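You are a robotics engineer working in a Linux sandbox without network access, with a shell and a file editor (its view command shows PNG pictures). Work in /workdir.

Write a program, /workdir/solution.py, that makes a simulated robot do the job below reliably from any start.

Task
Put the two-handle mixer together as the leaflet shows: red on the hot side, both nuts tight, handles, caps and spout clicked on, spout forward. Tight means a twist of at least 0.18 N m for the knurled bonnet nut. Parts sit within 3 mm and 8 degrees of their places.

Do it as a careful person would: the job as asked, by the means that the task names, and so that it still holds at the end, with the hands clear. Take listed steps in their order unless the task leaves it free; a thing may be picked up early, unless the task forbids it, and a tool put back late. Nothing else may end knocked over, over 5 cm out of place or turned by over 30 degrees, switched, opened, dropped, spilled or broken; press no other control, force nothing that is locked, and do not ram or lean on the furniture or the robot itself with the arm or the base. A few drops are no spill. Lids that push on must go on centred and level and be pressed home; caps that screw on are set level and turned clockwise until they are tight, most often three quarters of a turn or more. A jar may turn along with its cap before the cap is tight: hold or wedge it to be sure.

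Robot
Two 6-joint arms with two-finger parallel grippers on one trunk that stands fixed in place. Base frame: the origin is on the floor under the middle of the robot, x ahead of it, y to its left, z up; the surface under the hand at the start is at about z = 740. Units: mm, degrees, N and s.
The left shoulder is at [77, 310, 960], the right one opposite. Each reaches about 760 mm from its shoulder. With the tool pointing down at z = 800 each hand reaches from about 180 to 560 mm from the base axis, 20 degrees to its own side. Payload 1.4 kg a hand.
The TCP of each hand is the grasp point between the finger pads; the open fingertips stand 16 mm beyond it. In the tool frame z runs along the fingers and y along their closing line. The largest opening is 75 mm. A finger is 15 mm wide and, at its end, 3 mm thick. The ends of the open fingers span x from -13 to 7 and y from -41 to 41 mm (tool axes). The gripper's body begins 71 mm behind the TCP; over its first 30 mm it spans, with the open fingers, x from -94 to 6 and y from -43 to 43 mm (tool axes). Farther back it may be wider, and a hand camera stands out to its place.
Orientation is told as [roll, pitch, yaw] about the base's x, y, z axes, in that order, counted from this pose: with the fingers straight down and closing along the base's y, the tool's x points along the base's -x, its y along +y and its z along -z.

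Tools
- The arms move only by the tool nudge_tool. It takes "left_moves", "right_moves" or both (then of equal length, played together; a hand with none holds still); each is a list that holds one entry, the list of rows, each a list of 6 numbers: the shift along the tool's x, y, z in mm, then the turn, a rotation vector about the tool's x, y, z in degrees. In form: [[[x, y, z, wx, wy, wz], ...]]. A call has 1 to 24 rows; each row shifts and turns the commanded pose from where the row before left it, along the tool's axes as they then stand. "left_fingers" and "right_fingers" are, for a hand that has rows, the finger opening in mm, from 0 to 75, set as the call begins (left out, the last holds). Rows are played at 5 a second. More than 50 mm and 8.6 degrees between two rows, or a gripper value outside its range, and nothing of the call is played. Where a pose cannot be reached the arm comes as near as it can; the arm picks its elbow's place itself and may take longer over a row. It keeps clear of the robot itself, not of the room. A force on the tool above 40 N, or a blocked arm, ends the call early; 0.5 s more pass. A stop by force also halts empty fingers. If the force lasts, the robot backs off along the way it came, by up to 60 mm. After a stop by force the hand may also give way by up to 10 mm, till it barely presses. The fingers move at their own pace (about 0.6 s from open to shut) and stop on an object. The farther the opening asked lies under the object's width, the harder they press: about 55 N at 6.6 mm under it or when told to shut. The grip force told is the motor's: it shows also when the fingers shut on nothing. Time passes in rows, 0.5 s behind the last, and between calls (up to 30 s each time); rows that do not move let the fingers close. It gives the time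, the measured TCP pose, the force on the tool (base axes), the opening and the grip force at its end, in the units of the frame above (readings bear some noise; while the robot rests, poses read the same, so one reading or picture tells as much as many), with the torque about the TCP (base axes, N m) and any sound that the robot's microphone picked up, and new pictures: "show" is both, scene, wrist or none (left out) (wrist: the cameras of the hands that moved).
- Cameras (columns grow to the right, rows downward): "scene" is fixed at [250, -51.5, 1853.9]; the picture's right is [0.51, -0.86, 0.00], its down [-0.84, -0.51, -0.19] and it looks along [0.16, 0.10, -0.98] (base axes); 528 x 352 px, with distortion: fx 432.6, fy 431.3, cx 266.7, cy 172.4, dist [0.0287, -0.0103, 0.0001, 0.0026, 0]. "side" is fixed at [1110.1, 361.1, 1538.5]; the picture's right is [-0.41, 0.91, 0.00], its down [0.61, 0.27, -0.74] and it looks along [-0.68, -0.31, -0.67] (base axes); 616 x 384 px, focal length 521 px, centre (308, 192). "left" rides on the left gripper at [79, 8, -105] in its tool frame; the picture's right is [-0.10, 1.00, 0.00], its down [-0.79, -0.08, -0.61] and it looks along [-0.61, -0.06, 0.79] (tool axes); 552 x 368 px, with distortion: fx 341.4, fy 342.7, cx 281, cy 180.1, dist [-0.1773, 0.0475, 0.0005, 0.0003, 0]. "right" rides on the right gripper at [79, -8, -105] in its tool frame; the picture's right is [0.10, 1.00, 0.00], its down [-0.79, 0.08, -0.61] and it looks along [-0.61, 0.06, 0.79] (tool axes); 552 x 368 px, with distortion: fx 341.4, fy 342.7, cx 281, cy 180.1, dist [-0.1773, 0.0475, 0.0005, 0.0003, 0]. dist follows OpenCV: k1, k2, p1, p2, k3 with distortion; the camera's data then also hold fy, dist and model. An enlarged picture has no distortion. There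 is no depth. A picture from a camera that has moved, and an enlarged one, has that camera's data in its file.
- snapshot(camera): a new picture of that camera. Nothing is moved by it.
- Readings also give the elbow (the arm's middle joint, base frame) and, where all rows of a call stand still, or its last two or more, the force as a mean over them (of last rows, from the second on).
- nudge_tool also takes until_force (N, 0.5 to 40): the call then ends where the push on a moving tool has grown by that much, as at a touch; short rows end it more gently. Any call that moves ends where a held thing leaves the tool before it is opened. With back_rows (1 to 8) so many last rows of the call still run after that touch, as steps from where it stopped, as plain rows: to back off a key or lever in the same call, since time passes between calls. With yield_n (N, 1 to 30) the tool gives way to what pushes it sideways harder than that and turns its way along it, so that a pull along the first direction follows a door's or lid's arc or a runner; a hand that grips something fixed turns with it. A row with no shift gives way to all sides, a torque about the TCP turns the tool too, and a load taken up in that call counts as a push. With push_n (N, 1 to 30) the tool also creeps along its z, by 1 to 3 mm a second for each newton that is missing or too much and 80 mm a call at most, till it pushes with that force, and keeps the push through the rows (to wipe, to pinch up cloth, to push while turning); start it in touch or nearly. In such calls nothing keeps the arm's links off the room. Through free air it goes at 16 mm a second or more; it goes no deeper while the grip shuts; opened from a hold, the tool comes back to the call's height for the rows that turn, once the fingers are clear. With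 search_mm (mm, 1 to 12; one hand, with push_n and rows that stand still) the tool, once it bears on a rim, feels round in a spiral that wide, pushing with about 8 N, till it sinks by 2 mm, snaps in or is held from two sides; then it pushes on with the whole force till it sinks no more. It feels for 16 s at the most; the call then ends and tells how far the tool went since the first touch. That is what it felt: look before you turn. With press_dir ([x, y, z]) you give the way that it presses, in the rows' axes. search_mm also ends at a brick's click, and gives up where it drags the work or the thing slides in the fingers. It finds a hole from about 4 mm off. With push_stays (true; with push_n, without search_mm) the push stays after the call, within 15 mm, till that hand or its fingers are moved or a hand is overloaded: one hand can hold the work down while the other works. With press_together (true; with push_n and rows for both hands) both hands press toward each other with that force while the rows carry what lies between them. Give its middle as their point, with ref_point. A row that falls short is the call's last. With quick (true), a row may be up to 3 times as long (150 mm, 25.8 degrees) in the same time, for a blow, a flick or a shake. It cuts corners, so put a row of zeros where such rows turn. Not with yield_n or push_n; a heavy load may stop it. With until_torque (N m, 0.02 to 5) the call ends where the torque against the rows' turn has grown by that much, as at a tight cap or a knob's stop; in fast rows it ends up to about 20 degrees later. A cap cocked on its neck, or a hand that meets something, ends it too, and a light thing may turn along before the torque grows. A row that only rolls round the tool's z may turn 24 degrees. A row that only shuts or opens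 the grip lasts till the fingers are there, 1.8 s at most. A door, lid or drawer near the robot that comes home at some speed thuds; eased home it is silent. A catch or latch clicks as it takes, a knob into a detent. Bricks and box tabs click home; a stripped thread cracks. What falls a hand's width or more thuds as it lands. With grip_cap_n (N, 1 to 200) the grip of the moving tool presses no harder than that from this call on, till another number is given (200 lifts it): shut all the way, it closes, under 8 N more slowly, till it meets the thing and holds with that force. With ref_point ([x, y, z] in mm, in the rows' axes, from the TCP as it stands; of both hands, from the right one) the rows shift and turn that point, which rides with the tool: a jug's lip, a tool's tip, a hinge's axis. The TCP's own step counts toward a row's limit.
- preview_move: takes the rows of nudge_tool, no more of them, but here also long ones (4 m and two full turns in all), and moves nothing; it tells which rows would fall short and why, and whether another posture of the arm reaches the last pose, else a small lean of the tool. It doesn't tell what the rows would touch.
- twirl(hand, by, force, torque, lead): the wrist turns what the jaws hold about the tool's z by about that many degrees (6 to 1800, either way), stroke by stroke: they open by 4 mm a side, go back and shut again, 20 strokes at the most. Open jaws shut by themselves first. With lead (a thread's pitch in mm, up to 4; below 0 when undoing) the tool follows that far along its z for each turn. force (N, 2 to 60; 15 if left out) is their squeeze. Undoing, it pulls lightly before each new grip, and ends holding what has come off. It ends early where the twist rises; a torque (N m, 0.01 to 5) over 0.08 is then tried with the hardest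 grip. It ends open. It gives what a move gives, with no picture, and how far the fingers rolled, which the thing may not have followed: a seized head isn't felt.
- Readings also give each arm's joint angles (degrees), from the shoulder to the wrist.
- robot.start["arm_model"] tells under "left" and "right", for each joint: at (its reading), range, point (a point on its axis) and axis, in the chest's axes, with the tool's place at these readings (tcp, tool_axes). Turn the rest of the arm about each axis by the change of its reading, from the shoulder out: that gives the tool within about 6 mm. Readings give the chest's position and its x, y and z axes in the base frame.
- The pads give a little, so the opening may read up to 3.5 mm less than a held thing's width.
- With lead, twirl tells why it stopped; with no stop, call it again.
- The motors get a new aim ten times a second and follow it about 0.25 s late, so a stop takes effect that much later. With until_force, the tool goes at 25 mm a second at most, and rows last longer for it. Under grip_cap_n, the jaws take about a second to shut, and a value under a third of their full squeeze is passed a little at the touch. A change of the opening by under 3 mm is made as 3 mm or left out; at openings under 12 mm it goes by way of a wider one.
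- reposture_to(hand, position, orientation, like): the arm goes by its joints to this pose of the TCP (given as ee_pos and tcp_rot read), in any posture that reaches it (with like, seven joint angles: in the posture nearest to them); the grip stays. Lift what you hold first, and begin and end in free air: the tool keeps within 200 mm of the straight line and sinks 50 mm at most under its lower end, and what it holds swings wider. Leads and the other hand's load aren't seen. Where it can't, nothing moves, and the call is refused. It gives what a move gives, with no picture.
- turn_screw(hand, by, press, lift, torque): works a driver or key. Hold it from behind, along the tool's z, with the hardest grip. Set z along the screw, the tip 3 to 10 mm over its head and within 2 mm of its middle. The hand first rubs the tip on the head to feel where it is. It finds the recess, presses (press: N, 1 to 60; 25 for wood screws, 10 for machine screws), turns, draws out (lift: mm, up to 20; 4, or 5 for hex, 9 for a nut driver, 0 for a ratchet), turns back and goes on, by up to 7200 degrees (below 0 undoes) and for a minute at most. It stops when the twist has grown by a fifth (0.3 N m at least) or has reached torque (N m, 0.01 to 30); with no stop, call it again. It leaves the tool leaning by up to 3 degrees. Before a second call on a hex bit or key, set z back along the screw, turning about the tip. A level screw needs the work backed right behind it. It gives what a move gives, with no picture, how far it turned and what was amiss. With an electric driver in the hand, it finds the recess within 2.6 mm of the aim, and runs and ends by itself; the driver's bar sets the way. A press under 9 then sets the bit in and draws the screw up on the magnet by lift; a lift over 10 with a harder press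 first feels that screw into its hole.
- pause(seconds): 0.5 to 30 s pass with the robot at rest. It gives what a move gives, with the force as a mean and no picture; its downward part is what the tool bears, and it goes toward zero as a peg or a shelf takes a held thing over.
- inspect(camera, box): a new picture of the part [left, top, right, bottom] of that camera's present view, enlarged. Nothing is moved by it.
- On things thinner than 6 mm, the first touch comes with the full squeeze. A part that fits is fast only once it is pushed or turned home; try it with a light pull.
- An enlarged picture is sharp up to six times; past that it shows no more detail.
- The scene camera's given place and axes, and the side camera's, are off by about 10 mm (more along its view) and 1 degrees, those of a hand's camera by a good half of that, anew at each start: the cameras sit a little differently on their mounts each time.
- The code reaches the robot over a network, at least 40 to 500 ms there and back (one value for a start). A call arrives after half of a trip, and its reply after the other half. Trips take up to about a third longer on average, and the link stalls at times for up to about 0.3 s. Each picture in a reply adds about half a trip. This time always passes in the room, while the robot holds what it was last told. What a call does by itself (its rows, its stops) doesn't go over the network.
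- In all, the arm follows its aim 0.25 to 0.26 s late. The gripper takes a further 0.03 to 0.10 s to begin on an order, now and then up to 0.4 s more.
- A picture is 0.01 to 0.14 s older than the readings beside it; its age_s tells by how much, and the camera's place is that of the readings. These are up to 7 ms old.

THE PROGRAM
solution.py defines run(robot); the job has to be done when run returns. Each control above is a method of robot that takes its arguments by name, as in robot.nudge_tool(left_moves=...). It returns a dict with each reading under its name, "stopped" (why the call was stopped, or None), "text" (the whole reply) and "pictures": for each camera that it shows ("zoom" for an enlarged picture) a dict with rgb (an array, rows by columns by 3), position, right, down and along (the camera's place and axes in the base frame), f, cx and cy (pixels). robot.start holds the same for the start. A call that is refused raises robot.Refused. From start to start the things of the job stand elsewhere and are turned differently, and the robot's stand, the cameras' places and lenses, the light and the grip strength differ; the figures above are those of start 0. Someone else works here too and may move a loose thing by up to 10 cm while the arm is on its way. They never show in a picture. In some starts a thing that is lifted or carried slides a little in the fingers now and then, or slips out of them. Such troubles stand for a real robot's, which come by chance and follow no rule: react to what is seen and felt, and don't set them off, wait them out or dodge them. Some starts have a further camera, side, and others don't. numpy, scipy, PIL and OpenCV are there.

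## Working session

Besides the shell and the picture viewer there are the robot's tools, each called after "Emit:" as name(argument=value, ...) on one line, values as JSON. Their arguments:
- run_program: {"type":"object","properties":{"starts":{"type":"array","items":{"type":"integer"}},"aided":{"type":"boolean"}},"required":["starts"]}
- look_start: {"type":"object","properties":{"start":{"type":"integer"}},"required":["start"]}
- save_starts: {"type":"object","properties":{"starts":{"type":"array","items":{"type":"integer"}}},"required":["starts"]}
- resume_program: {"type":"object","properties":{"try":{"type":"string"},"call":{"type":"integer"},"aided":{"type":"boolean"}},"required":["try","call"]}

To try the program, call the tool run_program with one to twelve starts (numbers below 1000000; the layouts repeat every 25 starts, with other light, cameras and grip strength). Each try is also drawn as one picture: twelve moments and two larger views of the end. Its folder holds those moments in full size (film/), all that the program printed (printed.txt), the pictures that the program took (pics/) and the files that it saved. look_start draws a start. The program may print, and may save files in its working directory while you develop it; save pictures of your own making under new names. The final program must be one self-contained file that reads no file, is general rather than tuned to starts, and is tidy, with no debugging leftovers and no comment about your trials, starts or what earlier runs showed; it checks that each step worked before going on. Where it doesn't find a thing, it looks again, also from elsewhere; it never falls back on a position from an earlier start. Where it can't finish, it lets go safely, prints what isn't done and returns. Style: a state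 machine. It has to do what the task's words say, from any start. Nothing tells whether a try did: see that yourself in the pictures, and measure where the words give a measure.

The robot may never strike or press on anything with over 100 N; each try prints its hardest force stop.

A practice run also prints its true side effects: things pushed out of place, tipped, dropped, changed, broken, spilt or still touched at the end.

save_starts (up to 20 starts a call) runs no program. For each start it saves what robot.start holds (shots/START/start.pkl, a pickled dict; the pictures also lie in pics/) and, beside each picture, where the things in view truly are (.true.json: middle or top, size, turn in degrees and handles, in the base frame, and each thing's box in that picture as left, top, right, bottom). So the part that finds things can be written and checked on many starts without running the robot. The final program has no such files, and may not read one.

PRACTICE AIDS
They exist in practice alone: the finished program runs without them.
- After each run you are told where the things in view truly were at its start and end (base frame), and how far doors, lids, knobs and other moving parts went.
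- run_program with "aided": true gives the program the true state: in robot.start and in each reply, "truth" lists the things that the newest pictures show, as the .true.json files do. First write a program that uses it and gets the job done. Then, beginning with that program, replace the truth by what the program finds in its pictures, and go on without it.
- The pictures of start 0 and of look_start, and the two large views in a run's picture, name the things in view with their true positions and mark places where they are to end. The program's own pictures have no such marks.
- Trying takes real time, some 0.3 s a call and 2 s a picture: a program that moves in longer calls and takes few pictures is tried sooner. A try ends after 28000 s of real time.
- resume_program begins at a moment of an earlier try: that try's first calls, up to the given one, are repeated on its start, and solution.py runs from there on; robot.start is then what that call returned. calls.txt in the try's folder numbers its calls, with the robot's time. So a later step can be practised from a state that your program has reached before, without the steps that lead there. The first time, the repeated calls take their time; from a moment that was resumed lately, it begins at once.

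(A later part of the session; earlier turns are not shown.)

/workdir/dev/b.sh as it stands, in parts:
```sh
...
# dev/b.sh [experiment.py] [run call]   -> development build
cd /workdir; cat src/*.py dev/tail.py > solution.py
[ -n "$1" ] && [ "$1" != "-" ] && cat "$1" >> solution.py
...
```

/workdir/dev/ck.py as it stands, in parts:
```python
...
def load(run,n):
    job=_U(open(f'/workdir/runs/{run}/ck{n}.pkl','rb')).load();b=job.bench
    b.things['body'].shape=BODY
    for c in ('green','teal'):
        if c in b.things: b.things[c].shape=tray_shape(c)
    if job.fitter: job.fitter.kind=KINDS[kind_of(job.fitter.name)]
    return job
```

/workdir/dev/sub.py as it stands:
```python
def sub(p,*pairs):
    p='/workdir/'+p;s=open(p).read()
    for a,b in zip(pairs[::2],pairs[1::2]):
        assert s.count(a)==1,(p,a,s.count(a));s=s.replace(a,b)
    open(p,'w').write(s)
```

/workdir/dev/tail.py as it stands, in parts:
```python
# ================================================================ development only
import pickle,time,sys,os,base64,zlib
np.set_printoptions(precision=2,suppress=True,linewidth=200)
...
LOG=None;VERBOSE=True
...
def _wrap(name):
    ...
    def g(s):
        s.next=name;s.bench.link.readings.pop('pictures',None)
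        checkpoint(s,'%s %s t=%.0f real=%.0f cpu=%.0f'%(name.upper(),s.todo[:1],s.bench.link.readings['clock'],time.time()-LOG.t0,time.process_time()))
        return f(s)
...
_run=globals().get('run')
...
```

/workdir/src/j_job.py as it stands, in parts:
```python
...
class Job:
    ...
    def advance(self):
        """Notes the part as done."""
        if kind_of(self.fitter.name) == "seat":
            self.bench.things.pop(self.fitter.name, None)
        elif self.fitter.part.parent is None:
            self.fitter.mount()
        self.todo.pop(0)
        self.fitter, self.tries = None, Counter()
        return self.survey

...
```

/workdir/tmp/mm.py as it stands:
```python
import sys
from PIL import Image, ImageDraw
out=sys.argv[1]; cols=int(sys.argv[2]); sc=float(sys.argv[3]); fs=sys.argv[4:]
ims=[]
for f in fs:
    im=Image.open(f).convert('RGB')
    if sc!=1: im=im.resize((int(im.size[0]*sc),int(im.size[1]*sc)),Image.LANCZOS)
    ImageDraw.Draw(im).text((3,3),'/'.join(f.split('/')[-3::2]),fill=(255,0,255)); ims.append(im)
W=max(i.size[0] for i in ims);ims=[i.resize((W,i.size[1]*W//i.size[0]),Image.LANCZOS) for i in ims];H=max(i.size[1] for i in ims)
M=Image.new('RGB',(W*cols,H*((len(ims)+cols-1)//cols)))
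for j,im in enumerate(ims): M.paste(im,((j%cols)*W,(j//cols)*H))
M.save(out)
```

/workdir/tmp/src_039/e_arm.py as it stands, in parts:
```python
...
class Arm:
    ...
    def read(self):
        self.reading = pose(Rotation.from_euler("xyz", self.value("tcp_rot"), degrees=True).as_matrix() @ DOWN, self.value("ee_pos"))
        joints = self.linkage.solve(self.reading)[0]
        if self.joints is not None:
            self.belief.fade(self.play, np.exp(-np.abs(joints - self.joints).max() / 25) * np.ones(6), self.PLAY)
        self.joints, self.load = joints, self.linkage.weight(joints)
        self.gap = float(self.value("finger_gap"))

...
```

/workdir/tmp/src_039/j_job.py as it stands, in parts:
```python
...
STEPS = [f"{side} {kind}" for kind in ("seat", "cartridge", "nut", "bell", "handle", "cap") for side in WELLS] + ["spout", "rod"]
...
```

Emit:
run_program(starts=[49,39,40,27,30,26,36,48,37,44])

```text
start 49: the program ran to its end; ended at 1797 s after 1206 calls; force stops 0; side effects: none; picture: runs/040_start49/film.png
truly, at the start (base frame, mm): faucet body middle [518.0, 21.0, 783.0], turned -94.0 degrees; rubber seat middle [416.0, 182.0, 749.0], turned 2.0 degrees; hot cartridge middle [600.0, 280.0, 775.0], turned -90.0 degrees; cover bell middle [525.0, 340.0, 768.0], turned -90.0 degrees; rubber seat middle [445.0, -330.0, 749.0], turned -90.0 degrees; cold cartridge middle [600.0, -265.0, 775.0], turned -90.0 degrees; cover bell middle [525.0, -210.0, 768.0], turned -90.0 degrees; drain lift rod middle [600.0, 210.0, 794.0], turned -90.0 degrees; knurled bonnet nut middle [425.0, 288.0, 752.0], turned -30.0 degrees; red banded handle middle [506.0, 227.0, 759.0], turned 172.0 degrees; hot index cap middle [304.0, 295.0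, 748.0], turned 63.0 degrees; knurled bonnet nut middle [403.0, -139.0, 748.0], turned 28.0 degrees; blue banded handle middle [525.0, -290.0, 759.0], turned -90.0 degrees; cold index cap middle [381.0, -280.0, 748.0], turned 41.0 degrees; faucet spout middle [564.0, -335.0, 801.0], turned -90.0 degrees; faucet tray middle [525.0, 280.0, 754.0], turned -90.0 degrees
truly, at the end (base frame, mm): faucet body middle [303.0, 7.0, 783.0], turned -103.0 degrees; rubber seat middle [321.0, 81.0, 797.0], turned 54.0 degrees; hot cartridge middle [321.0, 81.0, 833.0], turned -133.0 degrees; cover bell middle [321.0, 82.0, 816.0], turned -134.0 degrees; rubber seat middle [286.0, -67.0, 797.0], turned -88.0 degrees; cold cartridge middle [285.0, -67.0, 833.0], turned -44.0 degrees; cover bell middle [285.0, -68.0, 816.0], turned -28.0 degrees; drain lift rod middle [324.0, 2.0, 842.0], turned -129.0 degrees; knurled bonnet nut middle [321.0, 81.0, 827.0], turned -96.0 degrees; red banded handle middle [321.0, 81.0, 864.0], turned 147.0 degrees; hot index cap middle [321.0, 81.0, 881.0], turned 19.0 degrees; knurled bonnet nut middle [286.0, -67.0, 827.0], turned -23.0 degrees; blue banded handle middle [285.0, -67.0, 864.0], turned -118.0 degrees; cold index cap middle [285.0, -67.0, 881.0], turned 87.0 degrees; faucet spout middle [269.0, 15.0, 850.0], turned -103.0 degrees; faucet tray middle [525.0, 280.0, 754.0], turned -90.0 degrees
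Trouble: the hot seat is not where it was.
Trouble: the right hand was stopped on its way.
The mixer is put together.
calls 1206 real 5519 s cpu 336

start 39: the simulator could not run this start; take another

start 40: the simulator could not run this start; take another

start 27: the simulator could not run this start; take another

start 30: the program ran to its end; ended at 1953 s after 1207 calls; force stops 0; side effects: none; picture: runs/040_start30/film.png
truly, at the start (base frame, mm): faucet body middle [521.0, -7.0, 783.0], turned -95.0 degrees; rubber seat middle [442.0, 161.0, 745.0], turned 7.0 degrees; hot cartridge middle [600.0, 280.0, 775.0], turned -90.0 degrees; cover bell middle [525.0, 340.0, 768.0], turned -90.0 degrees; rubber seat middle [445.0, -330.0, 749.0], turned -90.0 degrees; cold cartridge middle [600.0, -265.0, 775.0], turned -90.0 degrees; cover bell middle [525.0, -210.0, 768.0], turned -90.0 degrees; drain lift rod middle [600.0, 210.0, 794.0], turned -90.0 degrees; knurled bonnet nut middle [450.0, 280.0, 752.0], turned -90.0 degrees; red banded handle middle [508.0, 186.0, 759.0], turned 44.0 degrees; hot index cap middle [343.0, 310.0, 748.0], turned -31.0 degrees; knurled bonnet nut middle [427.0, -252.0, 752.0], turned -9.0 degrees; blue banded handle middle [525.0, -290.0, 759.0], turned -90.0 degrees; cold index cap middle [384.0, -129.0, 748.0], turned 22.0 degrees; faucet spout middle [564.0, -335.0, 801.0], turned -90.0 degrees; faucet tray middle [525.0, 280.0, 754.0], turned -90.0 degrees
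truly, at the end (base frame, mm): faucet body middle [284.0, 0.0, 783.0], turned -94.0 degrees; rubber seat middle [290.0, 75.0, 797.0], turned 53.0 degrees; hot cartridge middle [289.0, 76.0, 833.0], turned -134.0 degrees; cover bell middle [289.0, 76.0, 816.0], turned -164.0 degrees; rubber seat middle [279.0, -76.0, 797.0], turned -83.0 degrees; cold cartridge middle [280.0, -76.0, 833.0], turned -44.0 degrees; cover bell middle [280.0, -76.0, 816.0], turned -59.0 degrees; drain lift rod middle [309.0, -2.0, 842.0], turned -110.0 degrees; knurled bonnet nut middle [289.0, 76.0, 827.0], turned -142.0 degrees; red banded handle middle [289.0, 76.0, 864.0], turned -15.0 degrees; hot index cap middle [289.0, 76.0, 881.0], turned -76.0 degrees; knurled bonnet nut middle [279.0, -76.0, 827.0], turned 27.0 degrees; blue banded handle middle [280.0, -76.0, 864.0], turned -119.0 degrees; cold index cap middle [280.0, -76.0, 881.0], turned 38.0 degrees; faucet spout middle [250.0, 2.0, 850.0], turned -93.0 degrees; faucet fittings tray middle [521.0, -269.0, 754.0], turned -91.0 degrees
Trouble: the left hand was stopped on its way.
The mixer is put together.
calls 1207 real 5701 s cpu 334

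start 26: the simulator could not run this start; take another

start 36: the simulator could not run this start; take another

start 48: the simulator could not run this start; take another

start 37: the program ran to its end; ended at 1607 s after 1137 calls; force stops 0; side effects: none; picture: runs/040_start37/film.png
truly, at the start (base frame, mm): faucet body middle [508.0, 3.0, 783.0], turned -87.0 degrees; rubber seat middle [423.0, 202.0, 749.0], turned 59.0 degrees; hot cartridge middle [600.0, 280.0, 775.0], turned -90.0 degrees; cover bell middle [525.0, 340.0, 768.0], turned -90.0 degrees; rubber seat middle [448.0, -320.0, 749.0], turned -92.0 degrees; cold cartridge middle [605.0, -260.0, 775.0], turned -92.0 degrees; cover bell middle [532.0, -202.0, 768.0], turned -92.0 degrees; drain lift rod middle [600.0, 210.0, 794.0], turned -90.0 degrees; knurled bonnet nut middle [429.0, 268.0, 752.0], turned -148.0 degrees; red banded handle middle [501.0, 224.0, 759.0], turned 103.0 degrees; hot index cap middle [326.0, 297.0, 748.0], turned 36.0 degrees; knurled bonnet nut middle [432.0, -257.0, 752.0], turned 108.0 degrees; blue banded handle middle [529.0, -282.0, 759.0], turned -92.0 degrees; cold index cap middle [396.0, -170.0, 748.0], turned -179.0 degrees; faucet spout middle [566.0, -329.0, 801.0], turned -92.0 degrees; faucet tray middle [525.0, 280.0, 754.0], turned -90.0 degrees
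truly, at the end (base frame, mm): faucet body middle [323.0, -5.0, 783.0], turned -78.0 degrees; rubber seat middle [308.0, 70.0, 797.0], turned 10.0 degrees; hot cartridge middle [308.0, 69.0, 833.0], turned -129.0 degrees; cover bell middle [308.0, 70.0, 816.0], turned -139.0 degrees; cold cartridge middle [339.0, -79.0, 833.0], turned -52.0 degrees; cover bell middle [340.0, -80.0, 816.0], turned -34.0 degrees; drain lift rod middle [346.0, 0.0, 842.0], turned -95.0 degrees; knurled bonnet nut middle [308.0, 70.0, 827.0], turned 166.0 degrees; red banded handle middle [308.0, 69.0, 864.0], turned 69.0 degrees; hot index cap middle [308.0, 69.0, 881.0], turned -13.0 degrees; knurled bonnet nut middle [339.0, -79.0, 827.0], turned 142.0 degrees; blue banded handle middle [339.0, -79.0, 864.0], turned -125.0 degrees; cold index cap middle [339.0, -79.0, 881.0], turned -138.0 degrees; faucet spout middle [290.0, -12.0, 850.0], turned -78.0 degrees; faucet tray middle [525.0, 280.0, 754.0], turned -90.0 degrees; faucet fittings tray middle [527.0, -262.0, 754.0], turned -93.0 degrees
Trouble: the right hand was stopped on its way.
The mixer is put together.
calls 1137 real 5353 s cpu 338

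start 44: the simulator could not run this start; take another
```

```bash
cd /workdir; ls runs | grep 040; for d in runs/040_*; do echo $d $(ls $d | wc -l) $(tail -1 $d/log.txt 2>/dev/null | cut -c1-150); done; grep -B6 -A3 "Trouble" runs/040_*/log.txt | cut -c1-330; df -h /workdir /tmp | head; free -m
```

```text
040_start26
040_start27
040_start30
040_start36
040_start37
040_start39
040_start40
040_start44
040_start48
040_start49
runs/040_start26 211 663 == CHECK ['hot bell'] t=1218 real=3299 cpu=148
runs/040_start27 338 956 see body 0.52 sz:0.52 | sz:0.52 moved [ 0. -0. 0. 0. 0. 0.]
runs/040_start30 437 The mixer is put together.
runs/040_start36 337 925 == SURVEY ['cold cap'] t=1526 real=4616 cpu=233
runs/040_start37 433 The mixer is put together.
runs/040_start39 296 947 == OFFER ['cold handle'] t=1525 real=4583 cpu=231
runs/040_start40 241 730 see body 0.47 r:0.47 | r:0.47 moved [-0. -0. 0. 0. 0. -0.]
runs/040_start44 194 622 == SURVEY ['hot bell'] t=865 real=2084 cpu=98
runs/040_start48 192 636 option 16 left -15 15 30 67 True 19.3
runs/040_start49 442 The mixer is put together.
runs/040_start30/log.txt-672    shut 43.2 26.1
runs/040_start30/log.txt-673    lift 5.0 [ 0.99 -0.41 -2.34] [-2.7 -0.3 -0.7]
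runs/040_start30/log.txt-674    lift 10.0 [-1.57 -1.01 -7.06] [ 1.4  0.4 -2. ]
runs/040_start30/log.txt-675    lift 15.0 [-1.58 -0.76 -8.6 ] [ 0.   0.8 -1.9]
runs/040_start30/log.txt-675 == OFFER ['hot bell'] t=990 real=2915 cpu=150
runs/040_start30/log.txt-   [676] nudge_tool: stopped in row 4 (left hand): the held thing left the tool; the commanded pose is now the measured one
runs/040_start30/log.txt:Trouble: the left hand was stopped on its way.
runs/040_start30/log.txt-676 == RECOVER ['hot bell'] t=993 real=2921 cpu=150
runs/040_start30/log.txt-676 == SURVEY ['hot bell'] t=993 real=2921 cpu=150
runs/040_start30/log.txt-695   see body 0.55 sz:0.55 moved [-0. -0.  0.  0.  0. -0.]
--
runs/040_start37/log.txt-677    shut 41.9 26.6
runs/040_start37/log.txt-678    lift 5.0 [-0.22 -0.84 -2.89] [ 3.4  1.  -1.2]
runs/040_start37/log.txt-679    lift 10.0 [-1.92 -0.14 -7.04] [-6.8 -1.  -1.2]
runs/040_start37/log.txt-680    lift 15.0 [-1.75 -1.45 -6.66] [-3.   0.3 -3. ]
runs/040_start37/log.txt-680 == OFFER ['cold bell'] t=881 real=2823 cpu=159
runs/040_start37/log.txt-   [681] nudge_tool: stopped in row 5 (right hand): the held thing left the tool; the commanded pose is now the measured one
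runs/040_start37/log.txt:Trouble: the right hand was stopped on its way.
runs/040_start37/log.txt-681 == RECOVER ['cold bell'] t=884 real=2827 cpu=159
runs/040_start37/log.txt-681 == SURVEY ['cold bell'] t=884 real=2827 cpu=159
runs/040_start37/log.txt-700   see body 0.48 sz:0.48 | sz:0.47 moved [-0.  0.  0.  0.  0.  0.]
--
runs/040_start49/log.txt-142   see body 0.55 sz:0.55 | sz:0.55 moved [0. 0. 0. 0. 0. 0.]
runs/040_start49/log.txt-142    well (-76, 0) 46.553055
runs/040_start49/log.txt-142 == FETCH ['hot seat'] t=152 real=363 cpu=30
runs/040_start49/log.txt-143   see hot seat 0.57 sz:0.57 moved [ 0.1  0.8  0.   0.2 -1.5  0. ]
runs/040_start49/log.txt-143       option 11 left 45 5 4.7 28.2 True 14.3
runs/040_start49/log.txt-144   see hot seat NO l:0.09(0x) | l:0.09(0x) moved [0. 0. 0. 0. 0. 0.]
runs/040_start49/log.txt:Trouble: the hot seat is not where it was.
runs/040_start49/log.txt-144 == RECOVER ['hot seat'] t=164 real=372 cpu=31
runs/040_start49/log.txt-144 == SURVEY ['hot seat'] t=164 real=372 cpu=31
runs/040_start49/log.txt-162   see body 0.55 sz:0.55 | sz:0.55 moved [-0.  0.  0.  0.  0. -0.]
--
runs/040_start49/log.txt-740    shut 42.2 26.7
runs/040_start49/log.txt-741    lift 5.0 [-0.08 -0.42 -4.62] [ 0.8  0.  -0.5]
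runs/040_start49/log.txt-742    lift 10.0 [-3.98 -0.65 -8.94] [ 0.6  1.2 -2.6]
runs/040_start49/log.txt-743    lift 15.0 [ 1.3   0.2  -5.91] [ 9.7  1.6 -2.1]
runs/040_start49/log.txt-743 == OFFER ['cold bell'] t=1008 real=3017 cpu=160
runs/040_start49/log.txt-   [744] nudge_tool: stopped in row 6 (right hand): the held thing left the tool; the commanded pose is now the measured one
runs/040_start49/log.txt:Trouble: the right hand was stopped on its way.
runs/040_start49/log.txt-744 == RECOVER ['cold bell'] t=1011 real=3022 cpu=160
runs/040_start49/log.txt-744 == SURVEY ['cold bell'] t=1011 real=3022 cpu=160
runs/040_start49/log.txt-763   see body 0.55 sz:0.55 moved [0. 0. 0. 0. 0. 0.]
Filesystem      Size  Used Avail Use% Mounted on
/dev/vda        252G  9.6G   72G  12% /
/dev/vda        252G  9.6G   72G  12% /
               total        used        free      shared  buff/cache   available
Mem:            3984         387        3051          13         806        3597
Swap:              0           0           0
```

```bash
cd /workdir; dmesg 2>/dev/null | grep -i -E "oom|killed" | tail -12 | cut -c1-200; grep -n '"bell": Kind' tmp/src_03*/i_parts.py; for s in 30 37 49; do grep -A22 "held thing left" runs/040_start$s/log.txt | cut -c1-170 | sed 's/np.float64//g'; echo; done; grep -c "held thing left" runs/040_*/log.txt; grep -h Trouble runs/040_*/log.txt
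```

```text
tmp/src_034/i_parts.py:24:    "bell": Kind(30, 45, 30, 15, 15, 124, 52, 52, "cartridge"),
tmp/src_036/i_parts.py:24:    "bell": Kind(30, 45, 30, 15, 15, 124, 52, 52, "cartridge"),
tmp/src_037/i_parts.py:24:    "bell": Kind(30, 45, 30, 15, 15, 124, 52, 52, "cartridge"),
tmp/src_039/i_parts.py:25:    "bell": Kind((30, 38), 28, 45, 30, 15, 15, 124, 52, 52, "cartridge"),
   [676] nudge_tool: stopped in row 4 (left hand): the held thing left the tool; the commanded pose is now the measured one
Trouble: the left hand was stopped on its way.
676 == RECOVER ['hot bell'] t=993 real=2921 cpu=150
676 == SURVEY ['hot bell'] t=993 real=2921 cpu=150
695   see body 0.55 sz:0.55 moved [-0. -0.  0.  0.  0. -0.]
695    body [291.7  -3.  -93.9] {'cold cap': [[390, -131]], 'hot handle': [[515, 183]], 'hot cap': [[349, 305]], 'cold handle': [[531, -293]], 'bell': [[532, -213], [528,
695 == SEARCH ['hot bell'] t=997 real=2957 cpu=153
695    guess [536 350] 0.60 0.60 [3, 102, 163, 116, 104, 98, 96]
695    guess [428 362] 0.12 0.39 [98, 83, 176, 100, 12, 106, 116]
695    guess [628 362] 0.11 0.22 [93, 89, 103, 5, 113, 172, 97]
695    guess [430 176] 0.10 0.40 [97, 106, 82, 176, 106, 83, 101, 13]
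695    guess [630 176] 0.09 0.29 [166, 9, 84, 103, 93]
698   see hot bell 0.59 sz:0.62 lz:0.56 moved [ 0.5  0.7 -3.   0.8 -0.3  0. ]
698   see hot bell 0.59 sz:0.62 lz:0.56 moved [-0.6 -0.3 -2.  -1.   1.4  0. ]
698   see hot bell 0.18 sz:0.35 lz:0.11(0x) moved [-3.1  4.8  0.2  9.   7.1  0.2]
698   see hot bell 0.13 sz:0.25 lz:0.10(0x) moved [  0.7  -4.   -0.6 -15.5  -6.1   0.4]
698   see hot bell NO sz:0.12(0x) lz:0.14(0x) moved [ 0.  0.  0. -0. -0. -0.]
698   see hot bell 0.12 sz:0.15(0x) lz:0.23(13) moved [-8.2 -6.7  3.9 -5.8 13.4 -1.1]
698   see hot bell 0.11 sz:0.13(0x) lz:0.23(15) moved [-9.5 -7.   4.  -6.3 16.4 -1.4]
698   see hot bell 0.11 sz:0.22 lz:0.05(0x) moved [-2.   3.2  0.7  2.6  1.8  0. ]
698    examine [(0, (0.59)), (3, (0.59)), (102, (0.18)), (163, (0.13)), (116, (0.0)), (104, (0.12)), (98, np.f
699 == FETCH ['hot bell'] t=1030 real=2995 cpu=165
699       option 15 left 30 15 30 67 True 19.7

   [681] nudge_tool: stopped in row 5 (right hand): the held thing left the tool; the commanded pose is now the measured one
Trouble: the right hand was stopped on its way.
681 == RECOVER ['cold bell'] t=884 real=2827 cpu=159
681 == SURVEY ['cold bell'] t=884 real=2827 cpu=159
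700   see body 0.48 sz:0.48 | sz:0.47 moved [-0.  0.  0.  0.  0.  0.]
700    body [313.5  -2.7 -78.8] {'hot cap': [[320, 298]], 'cold handle': [[515, -283]], 'hot handle': [[494, 223]], 'cold cap': [[382, -167]], 'bell': [[505, -204]]} miss
700 == SEARCH ['cold bell'] t=888 real=2858 cpu=162
700    guess [ 512 -216] 0.79 0.58 [2, 164, 111, 114, 93, 108, 103]
700    guess [ 694 -256] 0.16 0.52 [113, 104, 106, 86, 96, 90, 110, 7, 163]
700    guess [698 -80] 0.16 0.15 [105, 107, 3, 5, 172, 94, 98]
700    guess [ 698 -194] 0.14 0.45 [113, 113, 99, 99, 83, 77, 79, 174, 4]
705   see cold bell 0.61 sz:0.60 lz:0.57 rz:0.65 moved [ 0.1 -0.1 -1.5 -0.3 -0.  -0.1]
705   see cold bell 0.61 sz:0.61 lz:0.57 rz:0.66 moved [-0.5  0.6 -0.7  1.2  0.7 -0.2]
705   see cold bell 0.11 sz:0.33 lz:0.17(0x) rz:0.15(0x) moved [-1.6  0.5 -0.3  2.2  3.3 -0.1]
705   see cold bell 0.10 sz:0.30 lz:0.08(0x) rz:0.10(0x) moved [-0.6  3.4  0.   6.5  1.5  0. ]
705   see cold bell 0.10 sz:0.30 lz:0.17(0x) rz:0.10(0x) moved [-1.7 -2.8  0.1 -6.3  3.4  0. ]
705   see cold bell 0.09 sz:0.27 lz:0.12(0x) rz:0.19(0x) moved [ 0.1  0.4 -0.1  0.6 -0.1  0. ]
705   see cold bell 0.08 sz:0.23 lz:0.12(0x) rz:0.12(0x) moved [-0.4 -0.7 -0.3 -2.   0.6  0. ]
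705   see cold bell 0.07 sz:0.22 lz:0.08(0x) rz:0.16(0x) moved [ 2.1  5.3 -0.   9.4 -3.5  0. ]
705    examine [(0, (0.61)), (2, (0.61)), (164, (0.11)), (111, (0.1)), (114, (0.1)), (93, (0.09)), (108, np.fl
707 == FETCH ['cold bell'] t=926 real=2912 cpu=174
707       option 15 right -15 15 30 67 True 17.5
708   see cold bell 0.65 r:0.65 moved [-0.1  0.  -0.1 -0.   0.1  0.1]

   [744] nudge_tool: stopped in row 6 (right hand): the held thing left the tool; the commanded pose is now the measured one
Trouble: the right hand was stopped on its way.
744 == RECOVER ['cold bell'] t=1011 real=3022 cpu=160
744 == SURVEY ['cold bell'] t=1011 real=3022 cpu=160
763   see body 0.55 sz:0.55 moved [0. 0. 0. 0. 0. 0.]
763    body [ 301.1    8.1 -103.3] {'hot cap': [[302, 295]], 'cold handle': [[522, -290]], 'hot handle': [[504, 227]], 'bell': [[501, -216]], 'cold cap': [[374, -274]]} m
763 == SEARCH ['cold bell'] t=1015 real=3053 cpu=163
763    guess [ 492 -212] 0.88 0.59 [1, 109, 163, 92, 92, 105, 97]
763    guess [ 696 -122] 0.15 0.41 [113, 102, 111, 81, 95, 162, 12]
763    guess [698  52] 0.14 0.42 [114, 113, 156, 96, 21, 74, 80]
763    guess [ 618 -412] 0.13 0.22 [164, 101, 90, 102, 91, 100, 10]
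763    guess [ 418 -170] 0.13 0.43 [107, 163, 76, 82, 16, 98, 98]
768   see cold bell 0.62 sz:0.61 lz:0.60 rz:0.65 moved [-0.4  0.4 -0.5 -0.3 -0.1 -0.2]
768   see cold bell 0.62 sz:0.62 lz:0.59 rz:0.64 moved [ 0.4 -0.5 -3.   0.5  0.2 -0.1]
768   see cold bell 0.12 sz:0.37 lz:0.13(0x) rz:0.13(0x) moved [-4.3 -1.4  0.7 -2.6  8.8 -0. ]
768   see cold bell 0.10 sz:0.31 lz:0.13(0x) rz:0.12(0x) moved [ 0.8  0.1 -0.1  0.8 -3.   0. ]
768   see cold bell 0.18 sz:0.32 lz:0.15(0x) rz:0.20 moved [ 1.6 -0.1  0.2  3.9 -1.9  0.2]
768   see cold bell 0.10 sz:0.29 lz:0.07(0x) rz:0.20(0x) moved [ 1.7  2.9 -0.5  2.2 -1.3 -0. ]
768   see cold bell 0.12 sz:0.37 lz:0.12(0x) rz:0.10(0x) moved [-4.2  3.2  0.7  6.2  8.9  0.1]
768   see cold bell 0.10 sz:0.31 lz:0.12(0x) rz:0.10(0x) moved [-1.5  3.9 -0.3  3.4  0.9 -0. ]
768    examine [(0, (0.62)), (1, (0.62)), (109, (0.12)), (163, (0.1)), (92, (0.18)), (92, (0.1)), (105, np.flo
770 == FETCH ['cold bell'] t=1057 real=3112 cpu=176
770       option 15 right -15 15 30 67 True 18.2

runs/040_start26/log.txt:0
runs/040_start27/log.txt:0
runs/040_start30/log.txt:1
runs/040_start36/log.txt:0
runs/040_start37/log.txt:1
runs/040_start39/log.txt:0
runs/040_start40/log.txt:0
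runs/040_start44/log.txt:0
runs/040_start48/log.txt:0
runs/040_start49/log.txt:1
Trouble: the left hand was stopped on its way.
Trouble: the right hand was stopped on its way.
Trouble: the hot seat is not where it was.
Trouble: the right hand was stopped on its way.
```

```bash
cd /workdir; cat > tmp/t2.py <<'P'
import pickle,numpy as np,sys
np.set_printoptions(precision=1,suppress=True,linewidth=200)
for run,n,side in (('040_start30',676,'left'),('040_start37',681,'right'),('040_start49',744,'right')):
    L=pickle.load(open(f'runs/{run}/log.pkl','rb'))
    for k,name,kw,r in L:
        if n-4<=k<=n or n+29<=k<=n+42 and r.get(side+'_gripper_force',0)>10:
            print(k,name,r.get('clock'),r.get(side+'_ee_pos'),r.get(side+'_finger_gap'),r.get(side+'_gripper_force'),r.get('heard'),{a:b for a,b in kw.items() if 'moves' not in a})
            if k==n: print(np.array(kw[side+'_moves'][0])[:7])
    print()
P
python3 tmp/t2.py; for r in runs/03[46]_* runs/040_*; do echo $r $(awk '/== FETCH \[.(hot|cold) bell/{f=1} f&&/shut/{printf "%s/%s ",$3,$4;f=0}' $r/log.txt) $(grep -c "held thing left" $r/log.txt); done
```

```text
672 nudge_tool 986.1 [522.1, 339.2, 788.6] 43.2 26.1 None {'grip_cap_n': 30, 'left_fingers': 0.0}
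673 nudge_tool 987.7 [523.2, 338.8, 791.3] 43.2 25.6 None {}
674 nudge_tool 989.0 [521.1, 338.2, 791.7] 43.2 25.9 None {}
675 nudge_tool 990.3 [521.2, 338.5, 795.2] 43.2 26.1 None {}
676 nudge_tool 992.8 [521.4, 339.3, 872.4] 10.0 0.1 None {}
[[ -4.8  -0.1 -23.7   0.    0.1  -0. ]
 [ -4.8  -0.1 -23.7   0.    0.1  -0. ]
 [ -4.7  -0.1 -23.7   0.    0.1  -0. ]
 [ -4.7  -0.1 -23.7   0.    0.1  -0. ]
 [ -4.6  -0.2 -23.7   0.    0.1  -0. ]
 [ -4.6  -0.2 -23.7   0.    0.1  -0. ]
 [  0.   -0.   -0.    0.    0.   -0. ]]
707 nudge_tool 1047.7 [517.7, 336.9, 784.4] 43.8 27.3 None {'grip_cap_n': 30, 'left_fingers': 0.0}
708 nudge_tool 1048.8 [517.5, 336.9, 784.7] 43.8 27.1 None {}
709 nudge_tool 1050.2 [515.5, 336.9, 786.1] 43.8 27.0 None {}
710 nudge_tool 1051.5 [516.4, 336.8, 789.6] 43.8 27.5 None {}
711 nudge_tool 1057.7 [288.9, 85.0, 939.6] 43.8 27.6 None {}
712 nudge_tool 1059.0 [287.6, 84.8, 923.5] 43.8 27.1 None {}
713 nudge_tool 1063.6 [287.5, 84.8, 923.3] 43.8 27.1 None {'right_fingers': 75.0, 'show': 'wrist'}
717 nudge_tool 1070.7 [286.9, 84.3, 912.1] 43.8 27.2 None {}
718 pause 1072.1 [286.9, 84.4, 912.1] 43.8 27.9 None {'seconds': 0.5}

677 nudge_tool 877.2 [529.5, -200.1, 797.4] 41.9 26.6 None {'grip_cap_n': 30, 'right_fingers': 0.0}
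678 nudge_tool 878.7 [529.5, -201.0, 799.5] 41.9 26.9 None {}
679 nudge_tool 879.8 [528.0, -200.3, 800.3] 41.9 27.1 None {}
680 nudge_tool 881.0 [528.4, -201.6, 805.7] 41.9 26.6 None {}
681 nudge_tool 883.5 [528.1, -202.5, 917.9] 12.1 0.1 None {}
[[ -7.7   0.5 -22.6   0.1   0.2   0. ]
 [ -7.6   0.5 -22.6   0.1   0.2   0. ]
 [ -7.5   0.4 -22.7   0.1   0.2   0. ]
 [ -7.4   0.4 -22.7   0.1   0.2   0. ]
 [ -7.3   0.4 -22.7   0.1   0.2   0. ]
 [ -7.3   0.4 -22.7   0.1   0.2   0. ]
 [ -0.    0.   -0.    0.    0.    0. ]]
714 nudge_tool 941.5 [516.8, -198.4, 794.4] 42.2 26.7 None {'grip_cap_n': 30, 'right_fingers': 0.0}
715 nudge_tool 942.7 [515.4, -198.9, 795.3] 42.2 26.9 None {}
716 nudge_tool 943.8 [516.4, -199.1, 798.6] 42.2 27.3 None {}
717 nudge_tool 945.0 [516.5, -198.3, 802.4] 42.2 26.3 None {}
718 nudge_tool 950.1 [333.9, -66.5, 931.7] 42.2 26.3 None {}
719 nudge_tool 954.5 [333.8, -66.6, 931.6] 42.2 26.4 None {'left_fingers': 75.0, 'show': 'wrist'}
723 nudge_tool 960.0 [333.6, -68.0, 922.7] 42.2 26.3 None {}

740 nudge_tool 1004.7 [520.4, -212.4, 788.8] 42.2 26.7 None {'grip_cap_n': 30, 'right_fingers': 0.0}
741 nudge_tool 1005.9 [520.4, -212.8, 789.2] 42.2 26.6 None {}
742 nudge_tool 1007.1 [517.1, -212.9, 790.0] 42.2 26.6 None {}
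743 nudge_tool 1008.3 [522.1, -212.2, 798.0] 42.2 26.8 None {}
744 nudge_tool 1010.8 [525.0, -213.3, 898.3] 22.8 0.0 None {}
[[ -6.1   0.4 -23.6  -0.    0.1  -0. ]
 [ -6.1   0.4 -23.6  -0.    0.1  -0. ]
 [ -6.    0.4 -23.6  -0.    0.1  -0. ]
 [ -6.    0.4 -23.6  -0.    0.1  -0. ]
 [ -5.9   0.4 -23.6  -0.    0.1  -0. ]
 [ -5.9   0.4 -23.6  -0.    0.1  -0. ]
 [ -0.    0.   -0.   -0.    0.    0. ]]
778 nudge_tool 1074.3 [498.7, -217.2, 787.9] 42.2 26.7 None {'grip_cap_n': 30, 'right_fingers': 0.0}
779 nudge_tool 1075.5 [497.8, -218.5, 789.4] 42.2 26.8 None {}
780 nudge_tool 1076.7 [497.3, -218.1, 791.7] 42.2 26.8 None {}
781 nudge_tool 1077.9 [496.5, -219.0, 794.0] 42.2 26.5 None {}
782 nudge_tool 1083.6 [285.3, -69.6, 925.7] 42.2 26.4 None {}
783 nudge_tool 1088.0 [285.2, -69.6, 925.6] 42.2 26.6 None {'left_fingers': 75.0, 'show': 'wrist'}

runs/034_start1 43.6/26.8 42.8/25.0 0
runs/034_start11 43.7/27.3 42.9/26.8 0
runs/034_start14 0
runs/034_start2 0
runs/034_start22 42.4/29.2 42.7/29.0 1
runs/034_start4 43.2/26.1 43.8/26.9 0
runs/034_start7 42.9/31.0 43.2/31.3 0
runs/034_start9 43.6/25.6 43.6/26.2 0
runs/036_start14 2
runs/036_start15 0
runs/036_start18 42.9/26.3 42.4/25.9 0
runs/036_start2 43.1/26.5 42.5/28.6 0
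runs/036_start24 0
runs/036_start3 43.2/27.6 42.7/26.5 0
runs/036_start4 43.0/26.2 43.8/26.7 0
runs/036_start5 0
runs/036_start7 42.9/30.4 43.5/25.6 0
runs/036_start9 43.0/27.5 43.7/27.8 0
runs/040_start26 43.4/26.1 0
runs/040_start27 43.2/26.5 42.0/28.3 0
runs/040_start30 43.2/26.1 43.8/27.3 42.0/27.1 1
runs/040_start36 43.2/26.8 42.6/26.7 0
runs/040_start37 43.1/27.3 41.9/26.6 42.2/26.7 1
runs/040_start39 43.7/27.1 42.3/26.5 0
runs/040_start40 43.5/27.6 42.1/26.7 0
runs/040_start44 0
runs/040_start48 0
runs/040_start49 43.3/27.8 42.2/26.7 42.2/26.7 1
```

```bash
cd /workdir; for f in runs/0[2-4]*/log.txt; do awk -v f=$f '/ == /{st=$3" "$4" "$5" "$6} /held thing left/{print f, $1, $6, st}' $f; done | grep -v "03[89]_" | cut -c1-120; ls runs | cut -d_ -f1 | uniq -c | tail -22 | tr '\n' ' '; grep -h -i "side effects" runs/040_*/printed.txt | head -3
```

```text
runs/034_start22/log.txt [409] 5 OFFER ['hot nut'] t=497
runs/036_start14/log.txt [443] 5 OFFER ['hot nut'] t=483
runs/036_start14/log.txt [471] 5 OFFER ['hot nut'] t=505
runs/037_start14/log.txt [209] 8 STUDY ['hot seat'] t=0
runs/040_start30/log.txt [676] 4 OFFER ['hot bell'] t=990
runs/040_start37/log.txt [681] 5 OFFER ['cold bell'] t=881
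runs/040_start49/log.txt [744] 6 OFFER ['cold bell'] t=1008
      1 019       1 020       1 021       1 022       1 023       1 024       1 025       1 026       1 027       1 028       1 029       4 030      10 031       1 032       4 033       8 034       6 035      10 036       4 037       4 038       4 039      10 040 
```

```bash
cd /workdir; awk '$1>=142 && $1<=190' runs/040_start49/log.txt | grep -v "see hot seat.*sz.*lz\|guess" | cut -c1-170 | head -50; R=runs/040_start49; python3 tmp/mm.py tmp/a.png 2 0.9 $R/v0143_s_hot_seat.jpg $R/v0144_l_hot_seat.jpg $(ls $R/v01[678]*_l_hot_seat.jpg | sed -n '2p;4p')
```

```text
142   see body 0.55 sz:0.55 | sz:0.55 moved [0. 0. 0. 0. 0. 0.]
142    well (-76, 0) 46.553055
142 == FETCH ['hot seat'] t=152 real=363 cpu=30
143   see hot seat 0.57 sz:0.57 moved [ 0.1  0.8  0.   0.2 -1.5  0. ]
143       option 11 left 45 5 4.7 28.2 True 14.3
144   see hot seat NO l:0.09(0x) | l:0.09(0x) moved [0. 0. 0. 0. 0. 0.]
144 == RECOVER ['hot seat'] t=164 real=372 cpu=31
144 == SURVEY ['hot seat'] t=164 real=372 cpu=31
162   see body 0.55 sz:0.55 | sz:0.55 moved [-0.  0.  0.  0.  0. -0.]
162    body [ 301.2    8.2 -103.3] {'cold cartridge': [[596, -264]], 'hot cap': [[302, 295]], 'hot handle': [[505, 227]], 'bell': [[522, -210], [525, 340]], 'cold handle'
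162 == SEARCH ['hot seat'] t=167 real=399 cpu=35
163   see body 0.55 sz:0.55 | sz:0.55 moved [-0.  0.  0.  0.  0. -0.]
163    well (-76, 0) 46.787712
168    examine [(0, np.float64(0.63)), (2, np.float64(0.63)), (93, np.float64(0.29)), (101, np.float64(0.24)), (100, np.float64(0.1)), (92, np.float64(0.28)), (94, np.flo
170 == FETCH ['hot seat'] t=201 real=451 cpu=47
170       option 0 left 0 5 5 38.2 True 1.8
170       option 4 left -15 5 5 38.2 True 2.2
170       option 7 left 0 10 5 38.2 True 3.2
170       option 13 left -15 10 5 38.2 True 6.2
170       option 13 left -15 15 5 38.2 True 6.8
171   see hot seat 0.75 l:0.75 moved [ 0.  -0.  -0.2  0.1  0.   0. ]
173    settle 1 [-0.1 -0.5 -0.5] [-0.1  0.5 -0.4 -0.2 -0.1 -0.2]
174   see hot seat 0.77 l:0.77 moved [ 0.  -0.  -0.1 -0.1 -0.1 -0. ]
175    settle 0 [ 1.9  0.1 -0.3] [-0.1  0.5 -0.4 -0.2 -0.1 -0.2]
178    settle 2 [-0.1  0.4 -0.1] [-0.1  0.5 -0.4  0.5 -0.6 -0.2]
179    shut 15.6 5.7
180    lift 5.0 [-3.41  0.09 -4.33] [ 0.9 -0.9 -3.1]
181    lift 10.0 [-1.32  0.01 -4.92] [ 0.   0.4 -1.9]
182    lift 15.0 [-0.26  0.33 -5.26] [ 4.8 -1.4 -4. ]
182 == OFFER ['hot seat'] t=220 real=488 cpu=48
185   see body 0.52 l:0.54 r:0.49 | l:0.54 r:0.49 | r:0.49 l:0.54 moved [-0.1 -0.   0.   0.   0.  -0. ]
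187   see body 0.46 lz:0.45 rz:0.47 moved [-0.1 -0.1  0.   0.   0.  -0. ]
187   see hot seat 0.48 lz:0.40 rz:0.55 | lz:0.39 rz:0.57 | rz:0.59 lz:0.39 moved [-0.   1.5 -0.5 -0.3  0.1 -0. ]
187 == INSERT ['hot seat'] t=229 real=516 cpu=50
```

View /workdir/tmp/a.png

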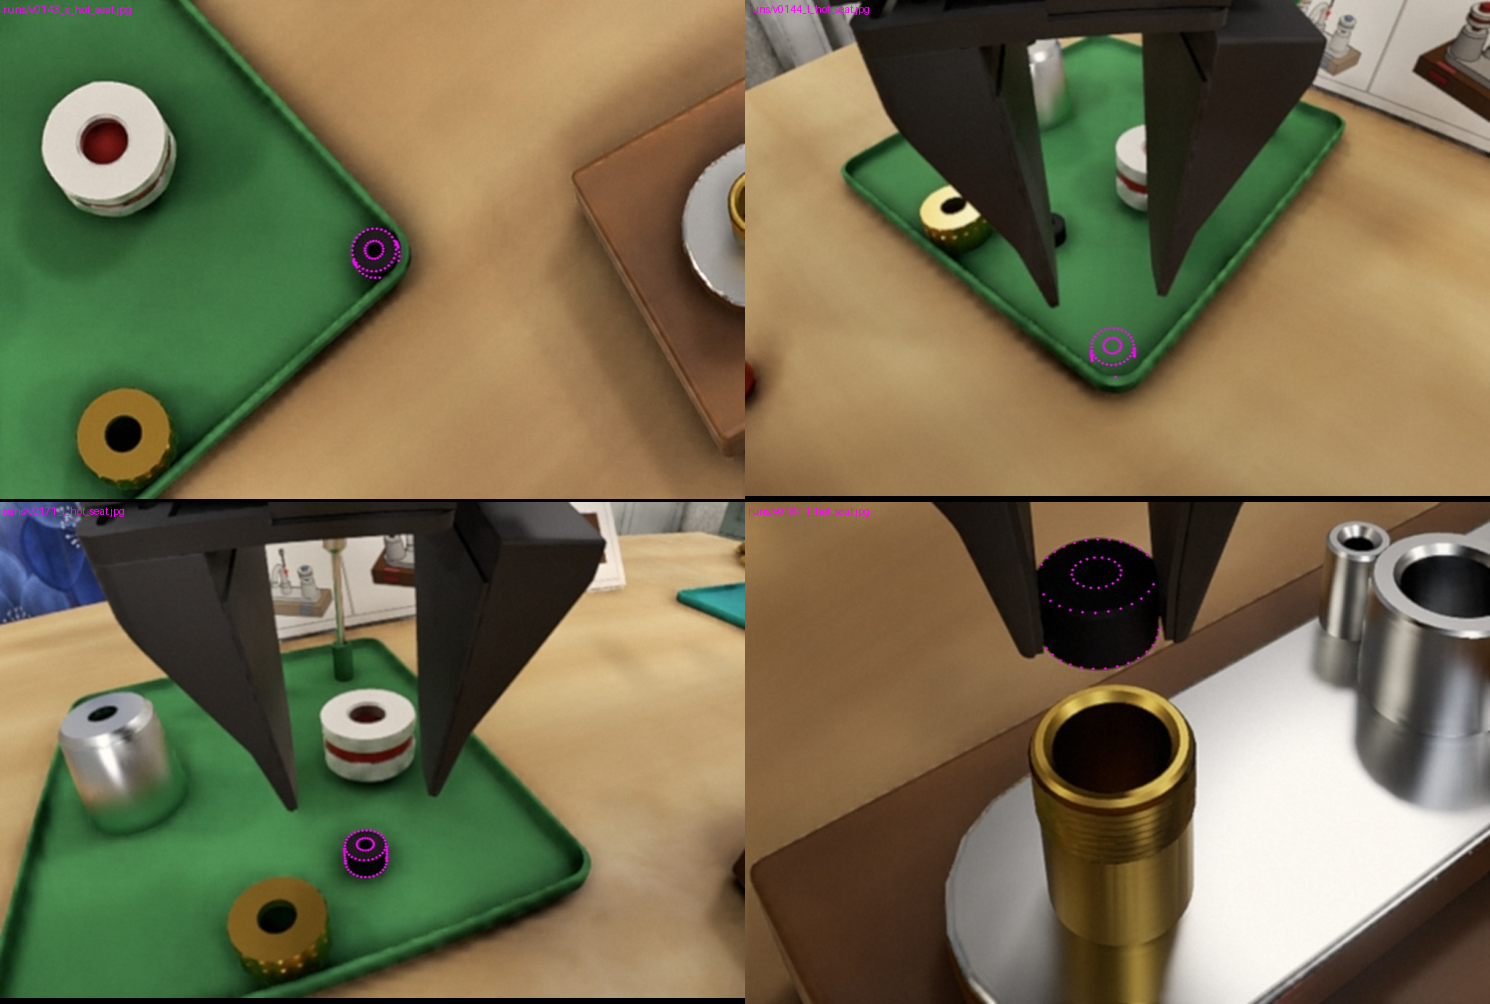

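```bash
cd /workdir; python3 - <<'P'
exec(open('dev/sub.py').read())
sub('src/j_job.py','''        self.todo.pop(0)
''','''        self.surveyor.before.pop(self.todo.pop(0), None)
''')
sub('dev/tail.py',"'%s %s t=%.0f real=%.0f cpu=%.0f'%(name.upper(),s.todo[:1],s.bench.link.readings['clock'],time.time()-LOG.t0,time.process_time())","'%s %s t=%.0f real=%.0f cpu=%.0f mem=%d'%(name.upper(),s.todo[:1],s.bench.link.readings['clock'],time.time()-LOG.t0,time.process_time(),resource.getrusage(0).ru_maxrss/1024)","import pickle,time,","import resource,pickle,time,")
P
cat > dev/x19.py <<'P'

# only the first parts
def main(R):
    del STEPS[2:]
    _run(R)
P
dev/b.sh dev/x19.py
```

```text
(no output)
```

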